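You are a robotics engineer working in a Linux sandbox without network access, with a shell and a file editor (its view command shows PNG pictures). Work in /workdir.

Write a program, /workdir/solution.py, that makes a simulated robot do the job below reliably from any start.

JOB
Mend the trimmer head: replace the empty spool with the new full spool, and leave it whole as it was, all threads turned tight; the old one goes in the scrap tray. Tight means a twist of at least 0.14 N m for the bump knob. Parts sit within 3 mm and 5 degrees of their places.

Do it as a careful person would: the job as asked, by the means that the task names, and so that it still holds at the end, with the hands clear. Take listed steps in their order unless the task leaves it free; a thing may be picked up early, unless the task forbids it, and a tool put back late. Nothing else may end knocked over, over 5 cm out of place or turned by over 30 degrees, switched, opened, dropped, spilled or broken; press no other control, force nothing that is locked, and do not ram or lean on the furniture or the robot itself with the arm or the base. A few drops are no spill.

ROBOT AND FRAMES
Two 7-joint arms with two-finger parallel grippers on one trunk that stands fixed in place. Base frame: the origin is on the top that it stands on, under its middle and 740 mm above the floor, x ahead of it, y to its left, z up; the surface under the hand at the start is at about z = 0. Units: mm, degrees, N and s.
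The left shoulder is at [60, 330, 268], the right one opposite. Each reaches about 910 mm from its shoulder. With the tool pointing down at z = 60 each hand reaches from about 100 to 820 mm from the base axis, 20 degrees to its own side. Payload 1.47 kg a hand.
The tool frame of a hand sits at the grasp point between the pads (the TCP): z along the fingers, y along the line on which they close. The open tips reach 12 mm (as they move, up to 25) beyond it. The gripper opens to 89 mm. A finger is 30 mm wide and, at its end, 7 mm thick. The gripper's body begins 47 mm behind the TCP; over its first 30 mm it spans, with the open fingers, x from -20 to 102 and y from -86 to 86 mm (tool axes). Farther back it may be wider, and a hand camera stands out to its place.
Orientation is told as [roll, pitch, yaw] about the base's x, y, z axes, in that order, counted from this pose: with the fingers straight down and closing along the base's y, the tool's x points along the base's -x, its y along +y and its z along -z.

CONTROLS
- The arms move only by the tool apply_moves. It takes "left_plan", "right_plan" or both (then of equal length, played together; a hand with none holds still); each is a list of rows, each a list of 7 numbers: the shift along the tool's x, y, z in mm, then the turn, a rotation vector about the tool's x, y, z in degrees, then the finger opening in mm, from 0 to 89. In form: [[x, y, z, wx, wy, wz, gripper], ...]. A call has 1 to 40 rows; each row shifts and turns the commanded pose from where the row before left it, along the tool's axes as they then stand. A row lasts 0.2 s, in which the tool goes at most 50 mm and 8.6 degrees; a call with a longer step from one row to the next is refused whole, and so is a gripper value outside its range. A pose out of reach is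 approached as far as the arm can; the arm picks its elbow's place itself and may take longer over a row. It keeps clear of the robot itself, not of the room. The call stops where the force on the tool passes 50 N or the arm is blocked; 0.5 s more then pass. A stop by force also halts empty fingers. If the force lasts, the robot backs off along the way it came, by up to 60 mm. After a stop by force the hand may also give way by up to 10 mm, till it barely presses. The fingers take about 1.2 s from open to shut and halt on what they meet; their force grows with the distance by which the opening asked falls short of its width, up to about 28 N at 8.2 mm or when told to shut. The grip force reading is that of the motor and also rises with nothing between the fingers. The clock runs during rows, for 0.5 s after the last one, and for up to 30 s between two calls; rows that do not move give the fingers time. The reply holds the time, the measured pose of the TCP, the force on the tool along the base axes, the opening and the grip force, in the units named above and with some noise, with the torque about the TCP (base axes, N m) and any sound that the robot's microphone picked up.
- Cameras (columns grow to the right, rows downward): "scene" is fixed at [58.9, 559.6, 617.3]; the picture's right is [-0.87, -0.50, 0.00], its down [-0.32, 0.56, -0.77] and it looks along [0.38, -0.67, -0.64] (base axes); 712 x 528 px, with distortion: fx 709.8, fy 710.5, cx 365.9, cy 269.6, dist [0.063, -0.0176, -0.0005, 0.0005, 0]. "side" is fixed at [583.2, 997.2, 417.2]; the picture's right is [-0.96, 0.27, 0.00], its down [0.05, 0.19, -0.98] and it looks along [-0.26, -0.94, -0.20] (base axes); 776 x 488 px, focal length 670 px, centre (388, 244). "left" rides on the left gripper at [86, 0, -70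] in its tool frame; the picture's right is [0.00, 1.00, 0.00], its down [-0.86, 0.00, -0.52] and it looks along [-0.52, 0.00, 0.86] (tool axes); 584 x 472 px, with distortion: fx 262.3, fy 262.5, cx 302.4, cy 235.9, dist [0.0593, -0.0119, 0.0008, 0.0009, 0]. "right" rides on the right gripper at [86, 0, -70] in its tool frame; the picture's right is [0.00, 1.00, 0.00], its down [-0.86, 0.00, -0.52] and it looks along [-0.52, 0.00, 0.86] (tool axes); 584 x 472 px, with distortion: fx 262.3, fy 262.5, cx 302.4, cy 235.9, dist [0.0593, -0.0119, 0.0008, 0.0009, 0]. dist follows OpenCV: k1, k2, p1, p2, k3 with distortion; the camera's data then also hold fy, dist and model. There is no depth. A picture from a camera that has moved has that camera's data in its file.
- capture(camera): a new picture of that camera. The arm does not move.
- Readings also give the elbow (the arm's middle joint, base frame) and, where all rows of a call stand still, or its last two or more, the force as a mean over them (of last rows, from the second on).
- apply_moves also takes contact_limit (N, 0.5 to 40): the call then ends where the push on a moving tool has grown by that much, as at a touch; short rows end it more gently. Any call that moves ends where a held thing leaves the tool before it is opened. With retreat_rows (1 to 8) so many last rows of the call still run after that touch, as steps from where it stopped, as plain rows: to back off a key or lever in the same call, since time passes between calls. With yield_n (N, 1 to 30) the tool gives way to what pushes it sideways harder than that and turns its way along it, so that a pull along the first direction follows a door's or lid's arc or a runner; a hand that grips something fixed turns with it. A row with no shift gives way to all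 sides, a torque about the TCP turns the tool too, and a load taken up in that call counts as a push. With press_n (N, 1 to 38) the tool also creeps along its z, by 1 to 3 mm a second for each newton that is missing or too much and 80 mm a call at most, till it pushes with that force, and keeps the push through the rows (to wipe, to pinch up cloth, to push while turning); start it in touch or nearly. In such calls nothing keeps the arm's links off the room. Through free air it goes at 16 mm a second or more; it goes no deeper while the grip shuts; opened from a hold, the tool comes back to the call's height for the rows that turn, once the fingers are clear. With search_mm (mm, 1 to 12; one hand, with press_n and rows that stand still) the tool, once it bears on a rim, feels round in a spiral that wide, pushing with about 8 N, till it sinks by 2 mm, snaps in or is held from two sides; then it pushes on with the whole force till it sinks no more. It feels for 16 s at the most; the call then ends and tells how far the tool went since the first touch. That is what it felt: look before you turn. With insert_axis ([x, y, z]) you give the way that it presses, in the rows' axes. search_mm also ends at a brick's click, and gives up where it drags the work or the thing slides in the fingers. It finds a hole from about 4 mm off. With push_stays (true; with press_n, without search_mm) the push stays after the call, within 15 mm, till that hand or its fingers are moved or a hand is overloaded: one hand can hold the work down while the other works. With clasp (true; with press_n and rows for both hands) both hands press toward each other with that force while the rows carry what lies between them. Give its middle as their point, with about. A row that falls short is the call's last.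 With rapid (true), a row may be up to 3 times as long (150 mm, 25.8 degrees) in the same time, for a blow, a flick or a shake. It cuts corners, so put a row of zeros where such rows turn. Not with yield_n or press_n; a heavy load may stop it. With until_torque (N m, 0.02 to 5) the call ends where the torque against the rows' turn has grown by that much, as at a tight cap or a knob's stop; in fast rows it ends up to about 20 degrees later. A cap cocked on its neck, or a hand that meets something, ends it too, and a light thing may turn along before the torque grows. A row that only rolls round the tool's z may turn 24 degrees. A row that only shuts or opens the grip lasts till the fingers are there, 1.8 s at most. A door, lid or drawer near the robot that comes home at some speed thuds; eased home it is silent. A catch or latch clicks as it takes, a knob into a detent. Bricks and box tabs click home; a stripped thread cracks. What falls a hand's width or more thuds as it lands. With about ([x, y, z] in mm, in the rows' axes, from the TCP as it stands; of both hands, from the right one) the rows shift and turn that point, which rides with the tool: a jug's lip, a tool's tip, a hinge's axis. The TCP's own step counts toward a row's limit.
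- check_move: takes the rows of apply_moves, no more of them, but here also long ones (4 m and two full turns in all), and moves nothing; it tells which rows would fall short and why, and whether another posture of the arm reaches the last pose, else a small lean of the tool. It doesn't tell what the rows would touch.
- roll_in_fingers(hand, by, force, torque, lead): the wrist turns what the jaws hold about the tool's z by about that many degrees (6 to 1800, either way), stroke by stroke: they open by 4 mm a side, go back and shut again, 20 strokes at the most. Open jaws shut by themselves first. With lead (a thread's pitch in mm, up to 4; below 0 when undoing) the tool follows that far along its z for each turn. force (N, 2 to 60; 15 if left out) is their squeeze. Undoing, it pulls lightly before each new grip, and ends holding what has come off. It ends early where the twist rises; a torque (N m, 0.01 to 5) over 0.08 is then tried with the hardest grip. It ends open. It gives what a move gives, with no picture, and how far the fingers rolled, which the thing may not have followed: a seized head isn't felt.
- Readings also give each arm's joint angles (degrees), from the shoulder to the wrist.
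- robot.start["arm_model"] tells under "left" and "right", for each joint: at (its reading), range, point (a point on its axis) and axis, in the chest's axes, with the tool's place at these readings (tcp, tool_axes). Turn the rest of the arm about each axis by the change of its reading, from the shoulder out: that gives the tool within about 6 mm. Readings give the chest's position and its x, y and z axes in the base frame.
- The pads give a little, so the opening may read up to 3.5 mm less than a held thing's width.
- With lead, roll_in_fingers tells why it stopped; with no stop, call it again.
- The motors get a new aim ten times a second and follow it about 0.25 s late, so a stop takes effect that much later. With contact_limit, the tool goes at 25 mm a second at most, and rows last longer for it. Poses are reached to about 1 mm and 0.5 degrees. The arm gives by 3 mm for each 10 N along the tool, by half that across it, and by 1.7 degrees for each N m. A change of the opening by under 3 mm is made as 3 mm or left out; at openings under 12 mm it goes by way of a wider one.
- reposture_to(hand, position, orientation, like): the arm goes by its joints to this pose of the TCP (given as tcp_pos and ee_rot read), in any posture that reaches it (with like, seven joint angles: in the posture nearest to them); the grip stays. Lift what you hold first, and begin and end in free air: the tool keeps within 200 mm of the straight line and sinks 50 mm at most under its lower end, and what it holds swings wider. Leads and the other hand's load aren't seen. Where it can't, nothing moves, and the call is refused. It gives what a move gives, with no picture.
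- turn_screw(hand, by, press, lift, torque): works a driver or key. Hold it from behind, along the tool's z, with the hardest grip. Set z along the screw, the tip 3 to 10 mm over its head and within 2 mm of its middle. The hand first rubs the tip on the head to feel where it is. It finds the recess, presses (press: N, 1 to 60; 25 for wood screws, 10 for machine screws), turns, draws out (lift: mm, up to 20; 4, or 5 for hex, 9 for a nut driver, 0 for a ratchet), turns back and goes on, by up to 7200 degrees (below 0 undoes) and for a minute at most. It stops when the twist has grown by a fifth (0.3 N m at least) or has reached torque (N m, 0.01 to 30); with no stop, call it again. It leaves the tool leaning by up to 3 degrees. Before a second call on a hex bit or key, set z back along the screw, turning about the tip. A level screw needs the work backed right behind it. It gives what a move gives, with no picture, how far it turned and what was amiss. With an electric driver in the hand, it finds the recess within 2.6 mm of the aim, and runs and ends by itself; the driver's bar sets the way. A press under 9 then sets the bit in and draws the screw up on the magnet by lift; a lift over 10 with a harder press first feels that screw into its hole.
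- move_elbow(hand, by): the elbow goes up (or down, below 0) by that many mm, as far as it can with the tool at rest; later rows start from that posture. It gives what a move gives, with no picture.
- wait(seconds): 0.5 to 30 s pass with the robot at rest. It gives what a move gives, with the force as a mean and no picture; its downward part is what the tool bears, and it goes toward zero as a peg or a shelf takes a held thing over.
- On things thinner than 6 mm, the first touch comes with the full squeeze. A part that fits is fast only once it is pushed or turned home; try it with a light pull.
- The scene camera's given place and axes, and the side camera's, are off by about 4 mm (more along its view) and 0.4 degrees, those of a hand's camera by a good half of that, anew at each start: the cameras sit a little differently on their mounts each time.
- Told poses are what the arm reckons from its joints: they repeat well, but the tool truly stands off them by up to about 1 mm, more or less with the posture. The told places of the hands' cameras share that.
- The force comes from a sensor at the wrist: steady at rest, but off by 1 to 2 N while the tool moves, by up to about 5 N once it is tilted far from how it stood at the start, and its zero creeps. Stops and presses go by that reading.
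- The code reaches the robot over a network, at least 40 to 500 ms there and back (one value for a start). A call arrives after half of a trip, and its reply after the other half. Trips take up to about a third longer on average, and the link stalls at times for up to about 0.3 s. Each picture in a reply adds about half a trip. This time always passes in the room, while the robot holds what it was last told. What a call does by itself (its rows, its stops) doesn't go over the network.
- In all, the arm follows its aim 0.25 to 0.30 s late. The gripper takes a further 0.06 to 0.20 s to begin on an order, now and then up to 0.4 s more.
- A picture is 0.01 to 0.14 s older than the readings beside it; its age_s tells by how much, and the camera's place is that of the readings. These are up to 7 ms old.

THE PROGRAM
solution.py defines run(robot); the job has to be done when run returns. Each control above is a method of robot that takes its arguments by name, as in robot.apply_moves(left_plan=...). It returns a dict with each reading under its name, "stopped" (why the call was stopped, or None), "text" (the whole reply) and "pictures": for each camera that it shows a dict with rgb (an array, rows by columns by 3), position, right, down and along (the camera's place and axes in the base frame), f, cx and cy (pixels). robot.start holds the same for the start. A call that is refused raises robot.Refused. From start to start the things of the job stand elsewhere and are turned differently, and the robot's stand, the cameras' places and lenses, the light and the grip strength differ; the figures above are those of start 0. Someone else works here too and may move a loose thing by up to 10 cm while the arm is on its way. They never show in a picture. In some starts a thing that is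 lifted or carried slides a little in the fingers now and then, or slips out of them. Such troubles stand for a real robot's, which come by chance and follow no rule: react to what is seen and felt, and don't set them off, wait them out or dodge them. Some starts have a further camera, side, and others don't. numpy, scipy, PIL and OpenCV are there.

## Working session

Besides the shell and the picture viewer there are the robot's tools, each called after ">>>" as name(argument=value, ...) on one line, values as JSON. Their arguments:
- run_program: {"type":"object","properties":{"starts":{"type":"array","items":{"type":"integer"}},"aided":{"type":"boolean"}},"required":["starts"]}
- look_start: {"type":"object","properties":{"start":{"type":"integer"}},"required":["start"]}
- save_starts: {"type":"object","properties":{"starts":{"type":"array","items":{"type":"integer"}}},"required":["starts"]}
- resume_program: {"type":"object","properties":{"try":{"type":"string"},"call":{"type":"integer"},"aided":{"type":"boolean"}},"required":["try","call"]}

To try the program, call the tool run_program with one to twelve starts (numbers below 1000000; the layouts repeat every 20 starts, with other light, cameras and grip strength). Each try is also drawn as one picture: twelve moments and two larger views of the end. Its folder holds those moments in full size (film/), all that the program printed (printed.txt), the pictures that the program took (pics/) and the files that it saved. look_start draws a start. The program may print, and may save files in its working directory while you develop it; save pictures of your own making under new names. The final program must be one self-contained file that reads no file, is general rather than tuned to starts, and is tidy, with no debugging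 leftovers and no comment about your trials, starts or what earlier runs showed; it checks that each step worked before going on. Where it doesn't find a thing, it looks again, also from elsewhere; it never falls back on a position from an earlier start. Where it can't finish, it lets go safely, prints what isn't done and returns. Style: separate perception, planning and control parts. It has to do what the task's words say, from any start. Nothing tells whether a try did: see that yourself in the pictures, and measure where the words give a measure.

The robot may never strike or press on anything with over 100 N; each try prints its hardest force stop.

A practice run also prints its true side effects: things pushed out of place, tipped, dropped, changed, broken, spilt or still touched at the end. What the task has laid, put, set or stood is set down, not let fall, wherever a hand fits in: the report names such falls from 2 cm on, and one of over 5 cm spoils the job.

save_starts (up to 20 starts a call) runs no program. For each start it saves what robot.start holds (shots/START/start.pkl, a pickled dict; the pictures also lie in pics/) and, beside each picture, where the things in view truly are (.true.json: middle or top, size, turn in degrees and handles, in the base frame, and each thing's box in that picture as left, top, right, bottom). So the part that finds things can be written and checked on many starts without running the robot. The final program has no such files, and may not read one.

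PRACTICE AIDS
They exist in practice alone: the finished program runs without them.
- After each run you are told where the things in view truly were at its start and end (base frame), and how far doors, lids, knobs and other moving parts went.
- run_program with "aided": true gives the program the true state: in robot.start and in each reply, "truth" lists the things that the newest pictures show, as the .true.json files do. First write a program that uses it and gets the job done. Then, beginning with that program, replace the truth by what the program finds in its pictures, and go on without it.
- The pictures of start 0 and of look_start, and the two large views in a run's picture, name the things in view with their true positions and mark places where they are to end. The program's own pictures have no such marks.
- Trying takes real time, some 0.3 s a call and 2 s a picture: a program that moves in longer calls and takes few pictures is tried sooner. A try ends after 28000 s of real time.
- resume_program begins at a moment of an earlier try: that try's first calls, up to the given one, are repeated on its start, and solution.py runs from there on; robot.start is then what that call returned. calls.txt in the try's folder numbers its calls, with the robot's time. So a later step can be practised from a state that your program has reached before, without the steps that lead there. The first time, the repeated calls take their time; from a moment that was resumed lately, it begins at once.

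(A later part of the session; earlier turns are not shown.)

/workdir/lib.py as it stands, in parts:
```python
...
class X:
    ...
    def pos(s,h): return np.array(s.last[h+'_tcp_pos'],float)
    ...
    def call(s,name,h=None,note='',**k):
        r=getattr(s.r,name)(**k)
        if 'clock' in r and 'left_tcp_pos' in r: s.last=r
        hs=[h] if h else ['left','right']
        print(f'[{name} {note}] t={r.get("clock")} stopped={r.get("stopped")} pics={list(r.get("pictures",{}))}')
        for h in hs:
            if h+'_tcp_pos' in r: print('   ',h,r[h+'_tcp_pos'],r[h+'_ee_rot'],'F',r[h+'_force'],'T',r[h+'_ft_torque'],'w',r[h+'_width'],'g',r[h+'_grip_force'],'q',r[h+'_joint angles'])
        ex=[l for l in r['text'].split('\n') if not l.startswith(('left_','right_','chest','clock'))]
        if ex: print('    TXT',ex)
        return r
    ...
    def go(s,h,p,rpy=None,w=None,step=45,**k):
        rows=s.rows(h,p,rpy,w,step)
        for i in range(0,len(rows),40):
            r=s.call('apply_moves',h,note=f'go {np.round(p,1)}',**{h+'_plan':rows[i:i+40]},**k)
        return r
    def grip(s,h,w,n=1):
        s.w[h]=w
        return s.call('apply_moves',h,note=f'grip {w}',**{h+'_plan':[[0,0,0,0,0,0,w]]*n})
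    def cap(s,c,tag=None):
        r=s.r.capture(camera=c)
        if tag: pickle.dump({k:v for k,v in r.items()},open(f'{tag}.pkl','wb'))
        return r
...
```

View /workdir/v/a.png

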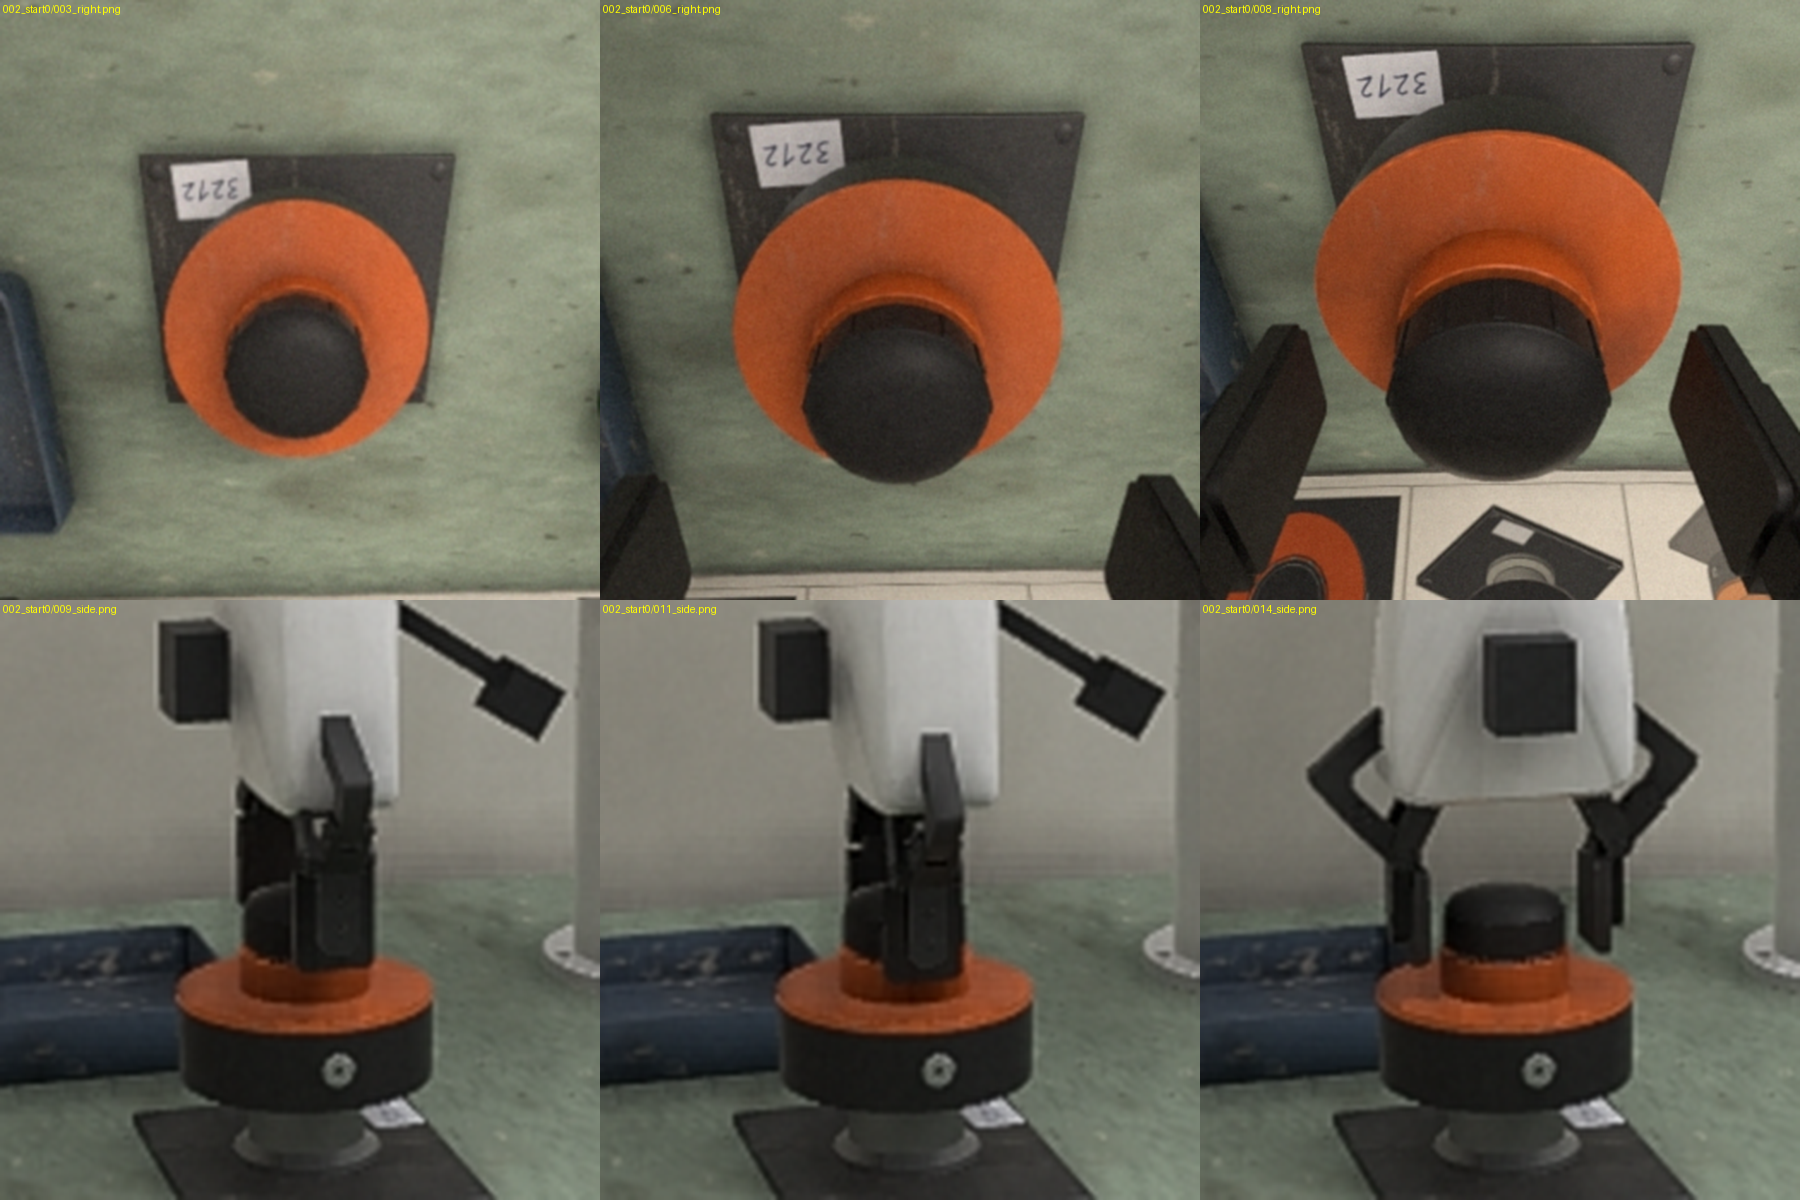

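```bash
cd /workdir; cat >> lib.py <<'E'
    def tr(s,cam='right',names=('bump knob','spool cover','empty spool','full spool'),tag=None):
        r=s.cap(cam,tag)
        for t in r.get('truth',[]):
            if t['name'] in names: print('      *',t['name'],t['centre'],t['size'],'yaw',t['yaw'],'tilt',t['tilt'],t['foot_top_z'])
        return r
    def turn(s,h,deg,dz=0,step=15,**k):
        n=int(np.ceil(abs(deg)/step))
        return s.call('apply_moves',h,note=f'turn {deg}',**{h+'_plan':[[0,0,dz/n,0,0,deg/n,s.w[h]]]*n},**k)
E
cat > solution.py <<'E'
import sys; sys.path.insert(0,'/workdir')
import numpy as np
from lib import X
def run(robot):
    x=X(robot)
    H=np.array([308,-100,0.])
    x.go('left',[330,250,390])
    r=x.go('right',H+[0,0,250],[0,0,20])
    x.go('right',H+[0,0,121],[0,0,20],step=20)
    x.go('right',H+[0,0,121],[0,0,20],step=20)
    x.grip('right',0)
    x.tr('side')
    for i in range(3):
        x.turn('right',-5,step=2); x.tr()
    for i in range(6):
        x.turn('right',-30); x.tr()
E
```

```text
(no output)
```

>>> run_program(starts=[0], aided=true)

```text
start 0: the program ran to its end; ended at 21 s after 24 calls; force stops 0; side effects: th knob is still touched; picture: runs/003_start0/film.png
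truly, at the start (base frame, mm): full spool middle [361.0, 102.0, 26.0], turned -158.0 degrees; spool cover middle [308.0, -100.0, 81.0], turned -90.0 degrees; bump knob middle [308.0, -100.0, 108.0], turned -90.0 degrees; scrap top [368.0, -300.0, 4.0], turned -90.0 degrees; scrap tray middle [368.0, -300.0, 16.0], turned -90.0 degrees; trimmer head leaflet middle [604.0, -84.0, 133.0], turned -88.0 degrees; air filter pod middle [404.0, 285.0, 28.0], turned -90.0 degrees
truly, at the end (base frame, mm): full spool middle [361.0, 102.0, 26.0], turned -158.0 degrees; spool cover middle [308.0, -100.0, 81.0], turned -90.0 degrees; bump knob middle [308.0, -100.0, 108.0], turned 106.0 degrees; scrap top [368.0, -300.0, 4.0], turned -90.0 degrees; scrap tray middle [368.0, -300.0, 16.0], turned -90.0 degrees; trimmer head leaflet middle [604.0, -84.0, 133.0], turned -88.0 degrees; carburetor middle [322.0, 279.0, 32.0], turned -90.0 degrees; plug cap middle [320.0, 327.0, 30.0], turned -90.0 degrees; air filter pod middle [404.0, 285.0, 28.0], turned -90.0 degrees; small spark plug middle [320.0, 371.0, 39.0], turned -90.0 degrees; cap nut middle [272.0, 271.0, 20.0], turned -90.0 degrees; cap nut middle [272.0, 307.0, 20.0], turned -90.0 degrees; cap nut middle [272.0, 343.0, 20.0], turned -90.0 degrees; reed block middle [404.0, 367.0, 28.0], turned -90.0 degrees; cap nut middle [272.0, 379.0, 20.0], turned -90.0 degrees
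      * full spool [361.0, 102.0, 26.0] [78.0, 78.0, 51.0] yaw -158.0 tilt 0 [0.0, 51.0]
      * spool cover [308.0, -100.0, 81.0] [104.0, 101.0, 26.0] yaw -90.0 tilt 0 [68.0, 94.0]
      * bump knob [308.0, -100.0, 108.0] [50.0, 50.0, 23.0] yaw -14.0 tilt 0 [96.0, 119.0]
[apply_moves turn -30] t=16.5 stopped=None pics=[]
    right [307.5, -100.0, 121.4] [0.3, -0.2, 125.4] F [-4.1, -1.9, 2.0] T [0.07, 0.02, -0.03] w 49.2 g 27.3 q [-14.3, -27.9, 57.7, 150.7, 31.5, 49.9, 73.2]
    TXT ["right joints allow a turn about the tool's z of: [120.0, -270.0]"]
      * full spool [361.0, 102.0, 26.0] [78.0, 78.0, 51.0] yaw -158.0 tilt 0 [0.0, 51.0]
      * spool cover [308.0, -100.0, 81.0] [104.0, 101.0, 26.0] yaw -90.0 tilt 0 [68.0, 94.0]
      * bump knob [308.0, -100.0, 108.0] [50.0, 50.0, 23.0] yaw 16.0 tilt 0 [96.0, 120.0]
[apply_moves turn -30] t=17.6 stopped=None pics=[]
    right [307.4, -100.1, 121.4] [0.1, -0.2, 155.4] F [-3.8, -1.8, 2.2] T [-0.09, 0.17, -0.02] w 49.2 g 27.5 q [-9.4, -25.2, 53.0, 151.2, 27.3, 48.2, 46.4]
    TXT ["right joints allow a turn about the tool's z of: [150.0, -240.0]"]
      * full spool [361.0, 102.0, 26.0] [78.0, 78.0, 51.0] yaw -158.0 tilt 0 [0.0, 51.0]
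      * spool cover [308.0, -100.0, 81.0] [104.0, 101.0, 26.0] yaw -90.0 tilt 0 [68.0, 94.0]
      * bump knob [308.0, -100.0, 108.0] [50.0, 50.0, 23.0] yaw 46.0 tilt 0 [97.0, 120.0]
[apply_moves turn -30] t=19.0 stopped=None pics=[]
    right [307.4, -100.1, 121.5] [0.2, -0.3, -174.7] F [-5.0, -2.3, 4.6] T [-0.13, 0.12, -0.02] w 49.2 g 27.2 q [-3.4, -22.3, 47.1, 151.4, 22.5, 46.8, 20.2]
    TXT ["right joints allow a turn about the tool's z of: [180.0, -210.0]"]
      * full spool [361.0, 102.0, 26.0] [78.0, 78.0, 51.0] yaw -158.0 tilt 0 [0.0, 51.0]
      * spool cover [308.0, -100.0, 81.0] [104.0, 101.0, 26.0] yaw -90.0 tilt 0 [68.0, 94.0]
      * bump knob [308.0, -100.0, 108.0] [50.0, 50.0, 23.0] yaw 76.0 tilt 0 [97.0, 120.0]
[apply_moves turn -30] t=20.4 stopped=None pics=[]
    right [307.4, -100.3, 121.6] [0.0, -0.1, -144.5] F [-4.9, -2.6, 4.5] T [-0.19, -0.06, -0.02] w 49.2 g 27.2 q [2.6, -20.6, 41.1, 151.9, 18.9, 45.6, -7.2]
    TXT ["right joints allow a turn about the tool's z of: [210.0, -180.0]"]
      * full spool [361.0, 102.0, 26.0] [78.0, 78.0, 51.0] yaw -158.0 tilt 0 [0.0, 51.0]
      * spool cover [308.0, -100.0, 81.0] [104.0, 101.0, 26.0] yaw -90.0 tilt 0 [68.0, 94.0]
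      * bump knob [308.0, -100.0, 108.0] [50.0, 50.0, 23.0] yaw 106.0 tilt 0 [97.0, 120.0]
```

```bash
cd /workdir; R=$(ls -d runs/* | tail -1); cut -c1-250 $R/printed.txt | grep -v "full spool"
```

```text
[apply_moves go [330 250 390]] t=1.9 stopped=None pics=[]
    left [329.1, 250.4, 389.3] [-0.1, -0.2, 0.0] F [0.2, -0.2, 0.0] T [0.05, 0.03, 0.01] w 88.8 g 0.0 q [15.5, -36.6, 0.5, 122.6, 0.4, 93.8, -164.0]
    TXT ["left joints allow a turn about the tool's z of: [100.0, -360.0]"]
[apply_moves go [ 308. -100.  250.]] t=3.7 stopped=None pics=[]
    right [307.5, -99.4, 249.8] [-0.3, -0.1, 19.8] F [0.1, -0.1, -0.2] T [0.03, 0.02, 0.02] w 88.8 g 0.1 q [-26.7, -51.1, 52.5, 135.7, 38.2, 83.0, 167.4]
    TXT ["right joints allow a turn about the tool's z of: [20.0, -360.0]"]
[apply_moves go [ 308. -100.  121.]] t=5.8 stopped=None pics=[]
    right [307.9, -100.3, 121.3] [0.0, 0.0, 19.9] F [-0.2, -0.1, 0.1] T [0.01, -0.02, 0.0] w 88.8 g 0.0 q [-30.0, -47.0, 70.7, 148.5, 50.9, 63.0, 163.7]
    TXT ["right joints allow a turn about the tool's z of: [20.0, -360.0]"]
[apply_moves go [ 308. -100.  121.]] t=6.7 stopped=None pics=[]
    right [308.1, -100.3, 121.4] [0.0, 0.0, 19.9] F [0.3, 0.1, 0.0] T [-0.01, 0.05, 0.01] w 88.8 g 0.0 q [-30.0, -47.0, 70.7, 148.5, 50.9, 62.9, 163.7]
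    TXT ["right joints allow a turn about the tool's z of: [20.0, -360.0]"]
[apply_moves grip 0] t=8.8 stopped=None pics=[]
    right [308.0, -100.1, 121.4] [0.4, 0.1, 20.3] F [0.1, -0.2, 0.3] T [0.05, 0.04, 0.0] w 49.2 g 27.3 q [-30.0, -46.7, 70.5, 148.6, 51.0, 62.9, 163.1]
    TXT ["right joints allow a turn about the tool's z of: [20.0, -360.0]"]
      * spool cover [308.0, -100.0, 81.0] [104.0, 101.0, 26.0] yaw -90.0 tilt 0 [68.0, 94.0]
      * bump knob [308.0, -100.0, 108.0] [50.0, 50.0, 23.0] yaw -90.0 tilt 0 [96.0, 119.0]
[apply_moves turn -5] t=10.2 stopped=None pics=[]
    right [308.0, -100.1, 121.4] [0.4, 0.1, 24.8] F [-0.2, 0.6, 0.0] T [0.0, -0.03, -0.23] w 49.2 g 27.3 q [-29.5, -45.7, 70.2, 148.7, 50.2, 62.1, 159.2]
    TXT ["right joints allow a turn about the tool's z of: [20.0, -360.0]"]
      * spool cover [308.0, -100.0, 81.0] [104.0, 101.0, 26.0] yaw -90.0 tilt 0 [68.0, 94.0]
      * bump knob [308.0, -100.0, 108.0] [50.0, 50.0, 23.0] yaw -86.0 tilt 0 [96.0, 119.0]
[apply_moves turn -5] t=11.6 stopped=None pics=[]
    right [308.0, -100.1, 121.4] [0.4, 0.1, 30.0] F [-0.1, -0.2, 0.2] T [0.04, -0.03, -0.2] w 49.2 g 26.8 q [-28.9, -44.6, 69.9, 148.8, 49.3, 61.3, 154.7]
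    TXT ["right joints allow a turn about the tool's z of: [30.0, -360.0]"]
      * spool cover [308.0, -100.0, 81.0] [104.0, 101.0, 26.0] yaw -90.0 tilt 0 [68.0, 94.0]
      * bump knob [308.0, -100.0, 108.0] [50.0, 50.0, 23.0] yaw -80.0 tilt 0 [96.0, 119.0]
[apply_moves turn -5] t=12.9 stopped=None pics=[]
    right [308.0, -100.1, 121.4] [0.4, 0.1, 35.1] F [-0.2, 0.3, 0.4] T [0.0, -0.02, -0.15] w 49.2 g 27.5 q [-28.3, -43.5, 69.5, 148.8, 48.3, 60.5, 150.3]
    TXT ["right joints allow a turn about the tool's z of: [30.0, -360.0]"]
      * spool cover [308.0, -100.0, 81.0] [104.0, 101.0, 26.0] yaw -90.0 tilt 0 [68.0, 94.0]
      * bump knob [308.0, -100.0, 108.0] [50.0, 50.0, 23.0] yaw -75.0 tilt 0 [96.0, 119.0]
[apply_moves turn -30] t=14.1 stopped=None pics=[]
    right [307.8, -99.9, 121.4] [0.3, 0.0, 65.4] F [0.9, 2.2, 0.1] T [0.08, 0.14, -0.01] w 49.2 g 26.9 q [-24.9, -38.2, 67.1, 149.4, 43.3, 56.7, 123.9]
    TXT ["right joints allow a turn about the tool's z of: [60.0, -330.0]"]
      * spool cover [308.0, -100.0, 81.0] [104.0, 101.0, 26.0] yaw -90.0 tilt 0 [68.0, 94.0]
      * bump knob [308.0, -100.0, 108.0] [50.0, 50.0, 23.0] yaw -45.0 tilt 0 [96.0, 119.0]
[apply_moves turn -30] t=15.3 stopped=None pics=[]
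    right [307.7, -99.9, 121.3] [0.3, 0.0, 95.3] F [-4.3, -2.1, 2.4] T [0.02, -0.04, 0.02] w 49.2 g 27.4 q [-20.0, -32.7, 63.1, 150.1, 37.3, 52.8, 98.8]
    TXT ["right joints allow a turn about the tool's z of: [90.0, -300.0]"]
      * spool cover [308.0, -100.0, 81.0] [104.0, 101.0, 26.0] yaw -90.0 tilt 0 [68.0, 94.0]
      * bump knob [308.0, -100.0, 108.0] [50.0, 50.0, 23.0] yaw -14.0 tilt 0 [96.0, 119.0]
[apply_moves turn -30] t=16.5 stopped=None pics=[]
    right [307.5, -100.0, 121.4] [0.3, -0.2, 125.4] F [-4.1, -1.9, 2.0] T [0.07, 0.02, -0.03] w 49.2 g 27.3 q [-14.3, -27.9, 57.7, 150.7, 31.5, 49.9, 73.2]
    TXT ["right joints allow a turn about the tool's z of: [120.0, -270.0]"]
      * spool cover [308.0, -100.0, 81.0] [104.0, 101.0, 26.0] yaw -90.0 tilt 0 [68.0, 94.0]
      * bump knob [308.0, -100.0, 108.0] [50.0, 50.0, 23.0] yaw 16.0 tilt 0 [96.0, 120.0]
[apply_moves turn -30] t=17.6 stopped=None pics=[]
    right [307.4, -100.1, 121.4] [0.1, -0.2, 155.4] F [-3.8, -1.8, 2.2] T [-0.09, 0.17, -0.02] w 49.2 g 27.5 q [-9.4, -25.2, 53.0, 151.2, 27.3, 48.2, 46.4]
    TXT ["right joints allow a turn about the tool's z of: [150.0, -240.0]"]
      * spool cover [308.0, -100.0, 81.0] [104.0, 101.0, 26.0] yaw -90.0 tilt 0 [68.0, 94.0]
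      * bump knob [308.0, -100.0, 108.0] [50.0, 50.0, 23.0] yaw 46.0 tilt 0 [97.0, 120.0]
[apply_moves turn -30] t=19.0 stopped=None pics=[]
    right [307.4, -100.1, 121.5] [0.2, -0.3, -174.7] F [-5.0, -2.3, 4.6] T [-0.13, 0.12, -0.02] w 49.2 g 27.2 q [-3.4, -22.3, 47.1, 151.4, 22.5, 46.8, 20.2]
    TXT ["right joints allow a turn about the tool's z of: [180.0, -210.0]"]
      * spool cover [308.0, -100.0, 81.0] [104.0, 101.0, 26.0] yaw -90.0 tilt 0 [68.0, 94.0]
      * bump knob [308.0, -100.0, 108.0] [50.0, 50.0, 23.0] yaw 76.0 tilt 0 [97.0, 120.0]
[apply_moves turn -30] t=20.4 stopped=None pics=[]
    right [307.4, -100.3, 121.6] [0.0, -0.1, -144.5] F [-4.9, -2.6, 4.5] T [-0.19, -0.06, -0.02] w 49.2 g 27.2 q [2.6, -20.6, 41.1, 151.9, 18.9, 45.6, -7.2]
    TXT ["right joints allow a turn about the tool's z of: [210.0, -180.0]"]
      * spool cover [308.0, -100.0, 81.0] [104.0, 101.0, 26.0] yaw -90.0 tilt 0 [68.0, 94.0]
      * bump knob [308.0, -100.0, 108.0] [50.0, 50.0, 23.0] yaw 106.0 tilt 0 [97.0, 120.0]
```

```bash
cd /workdir; sed -i "s/if not l.startswith(('left_','right_','chest','clock'))/if not l.startswith(('left_','right_','chest','clock','left joints','right joints'))/; s/names=('bump knob','spool cover','empty spool','full spool')/names=('bump knob','spool cover','empty spool')/" lib.py
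cat > solution.py <<'E'
import sys; sys.path.insert(0,'/workdir')
import numpy as np
from lib import X
def run(robot):
    x=X(robot)
    H=np.array([308,-100,0.])
    x.go('left',[330,250,390])
    r=x.go('right',H+[0,0,250],[0,0,30])
    z=121
    for s in range(6):
        x.go('right',H+[0,0,z],[0,0,30],step=20)
        x.grip('right',0)
        for i in range(2):
            x.turn('right',-135,dz=-1.5*135/360); x.tr(names=['bump knob'])
        z=x.pos('right')[2]
        r=x.call('apply_moves','right',right_plan=[[0,0,-1,0,0,0,0]]*2+[[0,0,0,0,0,0,0]]*3)
        x.tr(names=['bump knob'])
        r=x.call('apply_moves','right',right_plan=[[0,0,1,0,0,0,0]]*2)
        x.grip('right',66)
        x.turn('right',270,step=23)
E
```

```text
(no output)
```

>>> run_program(starts=[0], aided=true)

```text
start 0: the program ran to its end; ended at 102 s after 68 calls; force stops 0; side effects: none; picture: runs/004_start0/film.png
truly, at the start (base frame, mm): full spool middle [361.0, 102.0, 26.0], turned -158.0 degrees; spool cover middle [308.0, -100.0, 81.0], turned -90.0 degrees; bump knob middle [308.0, -100.0, 108.0], turned -90.0 degrees; scrap top [368.0, -300.0, 4.0], turned -90.0 degrees; scrap tray middle [368.0, -300.0, 16.0], turned -90.0 degrees; trimmer head leaflet middle [604.0, -84.0, 133.0], turned -88.0 degrees; air filter pod middle [404.0, 285.0, 28.0], turned -90.0 degrees
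truly, at the end (base frame, mm): full spool middle [361.0, 102.0, 26.0], turned -158.0 degrees; spool cover middle [308.0, -100.0, 81.0], turned -90.0 degrees; bump knob middle [308.0, -100.0, 113.0], turned 90.0 degrees; empty spool middle [308.0, -100.0, 70.0], turned -90.0 degrees; scrap top [368.0, -300.0, 4.0], turned -90.0 degrees; scrap tray middle [368.0, -300.0, 16.0], turned -90.0 degrees; trimmer head leaflet middle [604.0, -84.0, 133.0], turned -88.0 degrees; carburetor middle [322.0, 279.0, 32.0], turned -90.0 degrees; plug cap middle [320.0, 327.0, 30.0], turned -90.0 degrees; air filter pod middle [404.0, 285.0, 28.0], turned -90.0 degrees; small spark plug middle [320.0, 371.0, 39.0], turned -90.0 degrees; cap nut middle [272.0, 271.0, 20.0], turned -90.0 degrees; cap nut middle [272.0, 307.0, 20.0], turned -90.0 degrees; cap nut middle [272.0, 343.0, 20.0], turned -90.0 degrees; reed block middle [404.0, 367.0, 28.0], turned -90.0 degrees; cap nut middle [272.0, 379.0, 20.0], turned -90.0 degrees
 stopped=None pics=[]
    right [307.9, -101.1, 127.2] [-0.1, 0.0, -59.7] F [-1.5, -5.5, -1.7] T [0.03, -0.09, 0.02] w 50.0 g 27.4 q [21.3, -17.9, 21.8, 151.9, 9.2, 45.2, -84.7]
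[apply_moves grip 66] t=83.6 stopped=None pics=[]
    right [308.0, -101.1, 127.2] [-0.1, 0.0, -59.7] F [0.0, -0.2, 0.1] T [0.04, 0.0, -0.01] w 66.0 g 0.0 q [21.3, -17.9, 21.8, 152.0, 9.3, 45.1, -84.7]
[apply_moves turn 270] t=86.6 stopped=None pics=[]
    right [308.6, -100.1, 128.5] [0.3, -0.1, 29.8] F [0.1, -0.1, 0.0] T [0.01, 0.01, 0.0] w 66.0 g 0.1 q [-24.2, -39.3, 65.6, 149.1, 43.3, 58.0, 159.2]
[apply_moves go [ 308.  -100.   127.2]] t=87.4 stopped=None pics=[]
    right [308.4, -99.8, 127.0] [-0.2, -0.1, 30.6] F [0.2, -0.2, -0.1] T [0.03, 0.04, 0.0] w 66.0 g 0.0 q [-24.3, -39.2, 66.1, 149.1, 43.0, 57.6, 159.0]
[apply_moves grip 0] t=89.4 stopped=None pics=[]
    right [308.3, -99.9, 127.0] [-0.1, -0.1, 30.5] F [0.2, 0.2, 0.2] T [-0.02, 0.06, 0.0] w 50.0 g 27.6 q [-24.2, -39.2, 66.1, 149.1, 43.1, 57.6, 158.9]
[apply_moves turn -135] t=91.8 stopped=None pics=[]
    right [307.0, -99.9, 127.3] [0.0, 0.0, 165.7] F [-3.4, -1.6, 1.9] T [0.06, 0.05, -0.04] w 50.0 g 27.2 q [0.0, -22.6, 43.6, 151.5, 21.1, 47.3, 41.0]
      * bump knob [308.0, -100.0, 113.0] [50.0, 50.0, 23.0] yaw -45.0 tilt 0 [101.0, 124.0]
[apply_moves turn -135] t=94.4 stopped=None pics=[]
    right [308.1, -100.8, 127.9] [-0.3, -0.1, -59.5] F [-0.5, -3.8, -0.8] T [0.04, 0.01, -0.02] w 50.0 g 27.4 q [23.5, -17.5, 19.6, 151.7, 8.0, 45.4, -83.9]
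      * bump knob [308.0, -100.0, 113.0] [50.0, 50.0, 23.0] yaw 90.0 tilt 0 [102.0, 125.0]
[apply_moves ] t=96.2 stopped=None pics=[]
    right [308.0, -100.8, 127.9] [-0.2, -0.2, -59.5] F [3.5, -0.9, -7.0] T [0.06, -0.09, -0.01] w 50.0 g 27.4 q [23.5, -17.6, 19.6, 151.8, 8.0, 45.3, -83.9]
      * bump knob [308.0, -100.0, 113.0] [50.0, 50.0, 23.0] yaw 90.0 tilt 0 [102.0, 125.0]
[apply_moves ] t=97.4 stopped=None pics=[]
    right [308.0, -100.8, 127.9] [-0.2, -0.2, -59.5] F [1.3, -2.8, -1.9] T [0.04, -0.06, -0.01] w 50.0 g 26.9 q [23.6, -17.6, 19.6, 151.8, 8.0, 45.3, -83.9]
[apply_moves grip 66] t=98.6 stopped=None pics=[]
    right [307.5, -99.7, 128.7] [-0.2, -0.2, -59.4] F [0.2, -0.2, -0.1] T [0.03, 0.03, -0.01] w 66.0 g 0.0 q [23.6, -17.7, 19.7, 151.7, 8.0, 45.5, -83.8]
[apply_moves turn 270] t=101.6 stopped=None pics=[]
    right [307.4, -99.6, 128.2] [-0.2, 0.2, 30.1] F [0.3, 0.0, 0.2] T [0.0, 0.03, -0.01] w 66.0 g 0.0 q [-24.4, -39.5, 66.2, 148.8, 42.8, 58.3, 159.5]
```

```bash
cd /workdir; R=$(ls -d runs/* | tail -1); cut -c1-130 $R/printed.txt | grep -v "^\[" 
```

```text
    left [329.1, 250.4, 389.3] [-0.1, -0.2, 0.0] F [0.2, -0.2, 0.0] T [0.05, 0.03, 0.01] w 88.8 g 0.0 q [15.5, -36.6, 0.5, 122.6, 
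    right [308.5, -99.9, 249.9] [0.0, 0.0, 29.8] F [0.2, 0.1, 0.1] T [-0.02, 0.03, 0.01] w 88.8 g 0.1 q [-24.9, -48.9, 51.5, 135.9
    right [308.4, -100.0, 121.2] [0.0, -0.2, 30.2] F [0.2, 0.0, 0.1] T [0.0, 0.03, 0.0] w 88.8 g 0.0 q [-28.3, -44.0, 69.7, 148.9,
    right [308.2, -99.5, 122.2] [0.1, -0.2, 30.2] F [-1.1, -0.4, 2.6] T [-0.02, 0.08, 0.01] w 50.0 g 26.7 q [-28.2, -44.0, 69.4, 1
    right [306.6, -100.0, 122.6] [0.1, -0.3, 165.4] F [-4.8, 0.3, 3.1] T [-0.03, 0.08, -0.01] w 50.0 g 27.4 q [-5.0, -23.4, 48.7, 
      * bump knob [308.0, -100.0, 108.0] [50.0, 50.0, 23.0] yaw 45.0 tilt 0 [97.0, 120.0]
    right [307.8, -100.7, 122.7] [0.0, -0.2, -59.8] F [-0.8, -3.7, -0.1] T [0.08, -0.04, -0.02] w 50.0 g 26.5 q [18.4, -17.6, 25.0
      * bump knob [308.0, -100.0, 109.0] [50.0, 50.0, 23.0] yaw -180.0 tilt 0 [97.0, 120.0]
    right [307.8, -100.7, 122.7] [0.0, -0.3, -59.6] F [0.1, -3.3, -3.5] T [0.06, -0.11, 0.03] w 50.0 g 27.1 q [18.4, -17.6, 25.0, 
      * bump knob [308.0, -100.0, 109.0] [50.0, 50.0, 23.0] yaw -180.0 tilt 0 [97.0, 120.0]
    right [307.8, -100.7, 122.7] [0.0, -0.3, -59.6] F [-1.0, -3.9, -1.0] T [0.01, -0.1, 0.03] w 50.0 g 26.8 q [18.4, -17.6, 25.0, 
    right [306.9, -101.4, 122.8] [0.0, -0.3, -59.9] F [0.0, 0.2, -0.2] T [-0.04, 0.01, 0.0] w 66.0 g 0.0 q [18.4, -17.8, 25.1, 152
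    right [307.6, -100.6, 123.0] [-0.2, 0.0, 30.1] F [0.0, -0.1, 0.0] T [0.01, 0.01, 0.01] w 66.0 g 0.0 q [-26.8, -42.3, 68.5, 149
    right [308.3, -100.0, 123.0] [0.1, 0.0, 30.2] F [-0.1, 0.4, 0.3] T [-0.03, -0.01, 0.01] w 66.0 g 0.0 q [-27.0, -41.9, 68.5, 14
    right [307.6, -100.1, 122.8] [0.4, 0.0, 30.2] F [-0.2, -0.1, 0.4] T [0.01, -0.03, 0.0] w 50.0 g 27.2 q [-26.8, -41.8, 68.3, 14
    right [307.5, -100.1, 123.1] [0.1, -0.3, 165.3] F [-1.8, -1.2, 0.1] T [-0.06, -0.04, 0.01] w 50.0 g 27.5 q [-3.4, -22.7, 46.9,
      * bump knob [308.0, -100.0, 109.0] [50.0, 50.0, 23.0] yaw -45.0 tilt 0 [98.0, 121.0]
    right [307.6, -100.1, 123.4] [-0.1, 0.1, -60.0] F [-4.2, -1.8, 0.0] T [0.13, -0.11, -0.02] w 50.0 g 27.8 q [18.7, -17.6, 24.6,
      * bump knob [308.0, -100.0, 110.0] [50.0, 50.0, 23.0] yaw 90.0 tilt 0 [98.0, 121.0]
    right [307.6, -100.1, 123.5] [-0.1, 0.1, -60.0] F [-2.6, -0.9, -6.5] T [0.08, -0.05, 0.04] w 50.0 g 27.5 q [18.7, -17.6, 24.6,
      * bump knob [308.0, -100.0, 110.0] [50.0, 50.0, 23.0] yaw 90.0 tilt 0 [98.0, 121.0]
    right [307.6, -100.1, 123.5] [-0.1, 0.1, -60.0] F [-4.7, -2.6, -1.5] T [0.05, -0.03, 0.03] w 50.0 g 27.7 q [18.7, -17.6, 24.6,
    right [307.8, -100.0, 123.6] [-0.1, 0.1, -60.0] F [0.0, -0.2, 0.3] T [0.03, 0.01, 0.0] w 66.0 g 0.1 q [18.7, -17.6, 24.6, 152.
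    right [307.5, -99.6, 123.9] [0.0, -0.1, 29.8] F [0.4, 0.1, 0.3] T [0.0, 0.06, 0.0] w 66.0 g 0.0 q [-26.6, -42.2, 68.3, 149.0, 
    right [308.1, -100.7, 124.1] [0.0, -0.1, 30.0] F [0.0, -0.1, 0.1] T [0.02, 0.02, 0.01] w 66.0 g 0.1 q [-26.7, -42.1, 68.1, 149
    right [308.1, -99.9, 124.5] [0.1, -0.1, 30.3] F [0.0, 0.2, 0.0] T [0.01, 0.01, 0.01] w 50.0 g 27.7 q [-26.6, -41.9, 68.0, 149.
    right [307.3, -100.1, 124.8] [0.3, -0.6, 165.4] F [-4.7, 2.8, 2.6] T [-0.19, 0.17, -0.03] w 50.0 g 27.2 q [-3.8, -22.8, 47.1, 
      * bump knob [308.0, -100.0, 110.0] [50.0, 50.0, 23.0] yaw -135.0 tilt 0 [98.0, 122.0]
    right [307.7, -100.6, 125.1] [0.0, 0.1, -59.3] F [-3.3, 0.6, 0.4] T [0.05, -0.03, -0.03] w 50.0 g 27.2 q [20.9, -17.6, 22.3, 1
      * bump knob [308.0, -100.0, 110.0] [50.0, 50.0, 23.0] yaw 0.0 tilt 0 [99.0, 122.0]
    right [307.7, -100.6, 125.2] [0.0, 0.1, -59.3] F [-1.5, 2.3, -4.9] T [0.11, -0.07, -0.02] w 50.0 g 27.0 q [20.9, -17.6, 22.2, 
      * bump knob [308.0, -100.0, 110.0] [50.0, 50.0, 23.0] yaw 0.0 tilt 0 [99.0, 122.0]
    right [307.8, -100.6, 125.1] [0.0, 0.1, -59.3] F [-3.6, 0.7, 0.2] T [0.07, -0.04, -0.02] w 50.0 g 27.1 q [20.9, -17.6, 22.2, 1
    right [308.8, -100.3, 126.1] [0.0, 0.1, -59.8] F [-0.1, 0.0, 0.2] T [0.0, 0.0, 0.0] w 66.0 g 0.1 q [20.8, -17.5, 22.3, 151.9, 
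    right [308.7, -100.7, 125.6] [0.3, -0.1, 29.9] F [0.2, -0.4, 0.2] T [0.04, 0.04, 0.01] w 66.0 g 0.0 q [-26.1, -41.3, 67.4, 149
    right [307.6, -99.7, 125.2] [-0.2, 0.4, 30.2] F [0.0, -0.4, 0.4] T [0.07, 0.01, 0.0] w 66.0 g 0.1 q [-26.4, -41.2, 68.0, 148.6
    right [307.8, -100.0, 125.3] [-0.3, 0.4, 30.2] F [0.1, -0.3, 0.4] T [0.03, 0.01, 0.0] w 50.0 g 27.0 q [-26.4, -41.3, 67.9, 148
    right [307.4, -100.2, 125.6] [0.1, 0.0, 165.5] F [0.7, 1.0, -1.2] T [0.2, -0.1, 0.03] w 50.0 g 27.7 q [-1.9, -22.8, 45.5, 151.
      * bump knob [308.0, -100.0, 111.0] [50.0, 50.0, 23.0] yaw 135.0 tilt 0 [99.0, 122.0]
    right [307.5, -100.2, 126.0] [-0.2, -0.3, -59.3] F [1.9, -2.5, -2.4] T [0.02, 0.04, -0.04] w 50.0 g 27.5 q [20.7, -17.6, 22.7,
      * bump knob [308.0, -100.0, 111.0] [50.0, 50.0, 23.0] yaw -90.0 tilt 0 [100.0, 123.0]
    right [307.5, -100.1, 126.0] [-0.5, -0.4, -59.2] F [4.4, -0.6, -7.3] T [-0.04, 0.12, 0.03] w 50.0 g 27.4 q [20.7, -17.4, 22.7,
      * bump knob [308.0, -100.0, 111.0] [50.0, 50.0, 23.0] yaw -90.0 tilt 0 [100.0, 123.0]
    right [307.5, -100.1, 126.0] [-0.5, -0.4, -59.2] F [2.3, -2.2, -2.2] T [-0.13, 0.16, 0.03] w 50.0 g 27.2 q [20.6, -17.3, 22.7,
    right [307.8, -100.3, 124.8] [-0.1, 0.1, -59.4] F [0.5, -0.1, 0.0] T [0.02, 0.07, 0.0] w 66.0 g 0.0 q [20.8, -17.5, 22.4, 152.
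    right [307.2, -99.8, 126.7] [-0.3, 0.2, 30.2] F [-0.1, -0.5, 0.4] T [0.07, -0.01, -0.01] w 66.0 g 0.0 q [-24.5, -39.6, 66.5, 1
    right [308.3, -99.6, 126.6] [0.3, 0.3, 30.4] F [-0.2, 0.0, 0.5] T [-0.01, -0.03, 0.01] w 66.0 g 0.1 q [-24.8, -39.0, 66.4, 148
    right [308.4, -99.8, 126.6] [0.2, -0.2, 30.3] F [0.0, -0.2, 0.4] T [0.03, 0.0, 0.01] w 50.0 g 27.4 q [-24.5, -39.3, 66.1, 149.
    right [306.8, -99.8, 127.1] [0.2, -0.3, 165.7] F [-6.8, 0.0, 3.7] T [-0.06, 0.15, -0.04] w 50.0 g 27.6 q [-0.1, -22.2, 43.5, 1
      * bump knob [308.0, -100.0, 112.0] [50.0, 50.0, 23.0] yaw 46.0 tilt 0 [100.0, 123.0]
    right [308.0, -101.1, 127.2] [-0.1, 0.0, -59.5] F [-3.1, -3.8, 1.3] T [0.09, -0.23, 0.03] w 50.0 g 27.4 q [21.3, -17.8, 21.7, 
      * bump knob [308.0, -100.0, 112.0] [50.0, 50.0, 23.0] yaw -180.0 tilt 0 [101.0, 124.0]
    right [307.9, -101.1, 127.2] [-0.1, 0.0, -59.7] F [0.5, -4.3, -6.0] T [0.18, -0.13, 0.03] w 50.0 g 27.1 q [21.3, -17.9, 21.8, 
      * bump knob [308.0, -100.0, 112.0] [50.0, 50.0, 23.0] yaw -180.0 tilt 0 [101.0, 124.0]
    right [307.9, -101.1, 127.2] [-0.1, 0.0, -59.7] F [-1.5, -5.5, -1.7] T [0.03, -0.09, 0.02] w 50.0 g 27.4 q [21.3, -17.9, 21.8,
    right [308.0, -101.1, 127.2] [-0.1, 0.0, -59.7] F [0.0, -0.2, 0.1] T [0.04, 0.0, -0.01] w 66.0 g 0.0 q [21.3, -17.9, 21.8, 152
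    right [308.6, -100.1, 128.5] [0.3, -0.1, 29.8] F [0.1, -0.1, 0.0] T [0.01, 0.01, 0.0] w 66.0 g 0.1 q [-24.2, -39.3, 65.6, 149.
    right [308.4, -99.8, 127.0] [-0.2, -0.1, 30.6] F [0.2, -0.2, -0.1] T [0.03, 0.04, 0.0] w 66.0 g 0.0 q [-24.3, -39.2, 66.1, 149
    right [308.3, -99.9, 127.0] [-0.1, -0.1, 30.5] F [0.2, 0.2, 0.2] T [-0.02, 0.06, 0.0] w 50.0 g 27.6 q [-24.2, -39.2, 66.1, 149
    right [307.0, -99.9, 127.3] [0.0, 0.0, 165.7] F [-3.4, -1.6, 1.9] T [0.06, 0.05, -0.04] w 50.0 g 27.2 q [0.0, -22.6, 43.6, 151
      * bump knob [308.0, -100.0, 113.0] [50.0, 50.0, 23.0] yaw -45.0 tilt 0 [101.0, 124.0]
    right [308.1, -100.8, 127.9] [-0.3, -0.1, -59.5] F [-0.5, -3.8, -0.8] T [0.04, 0.01, -0.02] w 50.0 g 27.4 q [23.5, -17.5, 19.6
      * bump knob [308.0, -100.0, 113.0] [50.0, 50.0, 23.0] yaw 90.0 tilt 0 [102.0, 125.0]
    right [308.0, -100.8, 127.9] [-0.2, -0.2, -59.5] F [3.5, -0.9, -7.0] T [0.06, -0.09, -0.01] w 50.0 g 27.4 q [23.5, -17.6, 19.6
      * bump knob [308.0, -100.0, 113.0] [50.0, 50.0, 23.0] yaw 90.0 tilt 0 [102.0, 125.0]
    right [308.0, -100.8, 127.9] [-0.2, -0.2, -59.5] F [1.3, -2.8, -1.9] T [0.04, -0.06, -0.01] w 50.0 g 26.9 q [23.6, -17.6, 19.6
    right [307.5, -99.7, 128.7] [-0.2, -0.2, -59.4] F [0.2, -0.2, -0.1] T [0.03, 0.03, -0.01] w 66.0 g 0.0 q [23.6, -17.7, 19.7, 1
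    right [307.4, -99.6, 128.2] [-0.2, 0.2, 30.1] F [0.3, 0.0, 0.2] T [0.0, 0.03, -0.01] w 66.0 g 0.0 q [-24.4, -39.5, 66.2, 148.8
```

```bash
cd /workdir; sed -i "s/,'q',r\[h+'_joint angles'\])/,'q7',r[h+'_joint angles'][6])/" lib.py
cat > solution.py <<'E'
import sys; sys.path.insert(0,'/workdir')
import numpy as np
from lib import X
def run(robot):
    x=X(robot); x.w['right']=66
    H=np.array([308,-100,0.])
    z=127.5
    for s in range(8):
        x.go('right',H+[0,0,z],[0,0,30],step=20)
        x.grip('right',0)
        x.turn('right',-270,dz=-1.25*270/360,step=23); x.tr(names=['bump knob'])
        z=x.pos('right')[2]
        r=x.call('apply_moves','right',right_plan=[[0,0,-1.5,0,0,0,0]]*2+[[0,0,0,0,0,0,0]]*3)
        if r['right_force'][2]>-2.5: break
        r=x.call('apply_moves','right',right_plan=[[0,0,1.5,0,0,0,0]]*2)
        x.grip('right',66)
        x.turn('right',270,step=23)
    x.tr('side')
    x.go('right',H+[0,0,160],step=10)
    x.tr('side'); x.tr('scene');x.tr()
E
```

```text
(no output)
```

>>> resume_program(try="004_start0", call=68, aided=true)

```text
start 0: the program ran to its end; ended at 125 s after 18 calls; force stops 0; side effects: th knob is still touched; picture: runs/005_start0/film.png
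truly, at the start (base frame, mm): full spool middle [361.0, 102.0, 26.0], turned -158.0 degrees; spool cover middle [308.0, -100.0, 81.0], turned -90.0 degrees; bump knob middle [308.0, -100.0, 108.0], turned -90.0 degrees; scrap top [368.0, -300.0, 4.0], turned -90.0 degrees; scrap tray middle [368.0, -300.0, 16.0], turned -90.0 degrees; trimmer head leaflet middle [604.0, -84.0, 133.0], turned -88.0 degrees; air filter pod middle [404.0, 285.0, 28.0], turned -90.0 degrees
truly, at the end (base frame, mm): full spool middle [361.0, 102.0, 26.0], turned -158.0 degrees; spool cover middle [308.0, -100.0, 81.0], turned -90.0 degrees; bump knob middle [308.0, -100.0, 146.0], turned -90.0 degrees; empty spool middle [308.0, -100.0, 70.0], turned -90.0 degrees; scrap top [368.0, -300.0, 4.0], turned -90.0 degrees; scrap tray middle [368.0, -300.0, 16.0], turned -90.0 degrees; trimmer head leaflet middle [604.0, -84.0, 133.0], turned -88.0 degrees; carburetor middle [322.0, 279.0, 32.0], turned -90.0 degrees; plug cap middle [320.0, 327.0, 30.0], turned -90.0 degrees; air filter pod middle [404.0, 285.0, 28.0], turned -90.0 degrees; small spark plug middle [320.0, 371.0, 39.0], turned -90.0 degrees; cap nut middle [272.0, 271.0, 20.0], turned -90.0 degrees; cap nut middle [272.0, 307.0, 20.0], turned -90.0 degrees; cap nut middle [272.0, 343.0, 20.0], turned -90.0 degrees; reed block middle [404.0, 367.0, 28.0], turned -90.0 degrees; cap nut middle [272.0, 379.0, 20.0], turned -90.0 degrees
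right [307.8, -100.9, 129.1] [-0.2, -0.2, -59.8] F [-1.2, -4.7, 2.0] T [-0.03, 0.07, 0.03] w 50.0 g 26.9 q7 -83.6
[apply_moves grip 66] t=111.9 stopped=None pics=[]
    right [307.8, -100.9, 129.0] [-0.2, -0.2, -59.6] F [0.3, -0.1, 0.0] T [0.01, 0.05, -0.01] w 66.0 g 0.1 q7 -83.8
[apply_moves turn 270] t=115.0 stopped=None pics=[]
    right [308.3, -99.7, 129.0] [-0.1, 0.1, 30.1] F [0.3, -0.2, 0.4] T [0.03, 0.04, -0.01] w 66.0 g 0.1 q7 161.2
[apply_moves go [ 308.  -100.   129.1]] t=115.8 stopped=None pics=[]
    right [308.3, -99.8, 129.0] [0.0, 0.1, 30.4] F [0.1, -0.1, 0.7] T [0.02, 0.03, -0.01] w 66.0 g 0.1 q7 160.9
[apply_moves grip 0] t=117.8 stopped=None pics=[]
    right [307.7, -100.3, 129.3] [0.1, -0.1, 30.3] F [0.0, -0.2, 0.6] T [0.02, 0.03, -0.01] w 50.0 g 27.2 q7 160.8
[apply_moves turn -270] t=120.9 stopped=None pics=[]
    right [307.9, -100.0, 130.2] [0.1, 0.4, -59.8] F [-1.9, -1.2, 0.9] T [-0.03, 0.06, -0.01] w 50.0 g 27.1 q7 -83.9
      * bump knob [308.0, -100.0, 115.0] [50.0, 50.0, 23.0] yaw -90.0 tilt 0 [104.0, 127.0]
[apply_moves ] t=122.7 stopped=None pics=[]
    right [307.9, -100.3, 133.0] [0.4, 0.4, -59.9] F [0.2, 0.0, -0.3] T [-0.01, 0.03, -0.01] w 50.0 g 26.9 q7 -83.8
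      * spool cover [308.0, -100.0, 81.0] [104.0, 101.0, 26.0] yaw -90.0 tilt 0 [68.0, 94.0]
      * bump knob [308.0, -100.0, 118.0] [50.0, 50.0, 23.0] yaw -90.0 tilt 0 [106.0, 130.0]
      * empty spool [308.0, -100.0, 70.0] [78.0, 78.0, 51.0] yaw -90.0 tilt 0 [44.0, 95.0]
[apply_moves go [ 308. -100.  160.]] t=124.0 stopped=None pics=[]
    right [307.6, -100.3, 160.7] [0.4, 0.4, -59.9] F [0.2, 0.3, -0.2] T [-0.05, 0.04, -0.01] w 50.0 g 27.4 q7 -84.1
      * spool cover [308.0, -100.0, 81.0] [104.0, 101.0, 26.0] yaw -90.0 tilt 0 [68.0, 94.0]
      * bump knob [308.0, -100.0, 146.0] [50.0, 50.0, 23.0] yaw -90.0 tilt 0 [134.0, 157.0]
      * empty spool [308.0, -100.0, 70.0] [78.0, 78.0, 51.0] yaw -90.0 tilt 0 [44.0, 95.0]
      * spool cover [308.0, -100.0, 81.0] [104.0, 101.0, 26.0] yaw -90.0 tilt 0 [68.0, 94.0]
      * bump knob [308.0, -100.0, 146.0] [50.0, 50.0, 23.0] yaw -90.0 tilt 0 [134.0, 157.0]
      * empty spool [308.0, -100.0, 70.0] [78.0, 78.0, 51.0] yaw -90.0 tilt 0 [44.0, 95.0]
      * spool cover [308.0, -100.0, 81.0] [104.0, 101.0, 26.0] yaw -90.0 tilt 0 [68.0, 94.0]
      * bump knob [308.0, -100.0, 146.0] [50.0, 50.0, 23.0] yaw -90.0 tilt 0 [134.0, 157.0]
      * empty spool [308.0, -100.0, 70.0] [78.0, 78.0, 51.0] yaw -90.0 tilt 0 [44.0, 95.0]
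```

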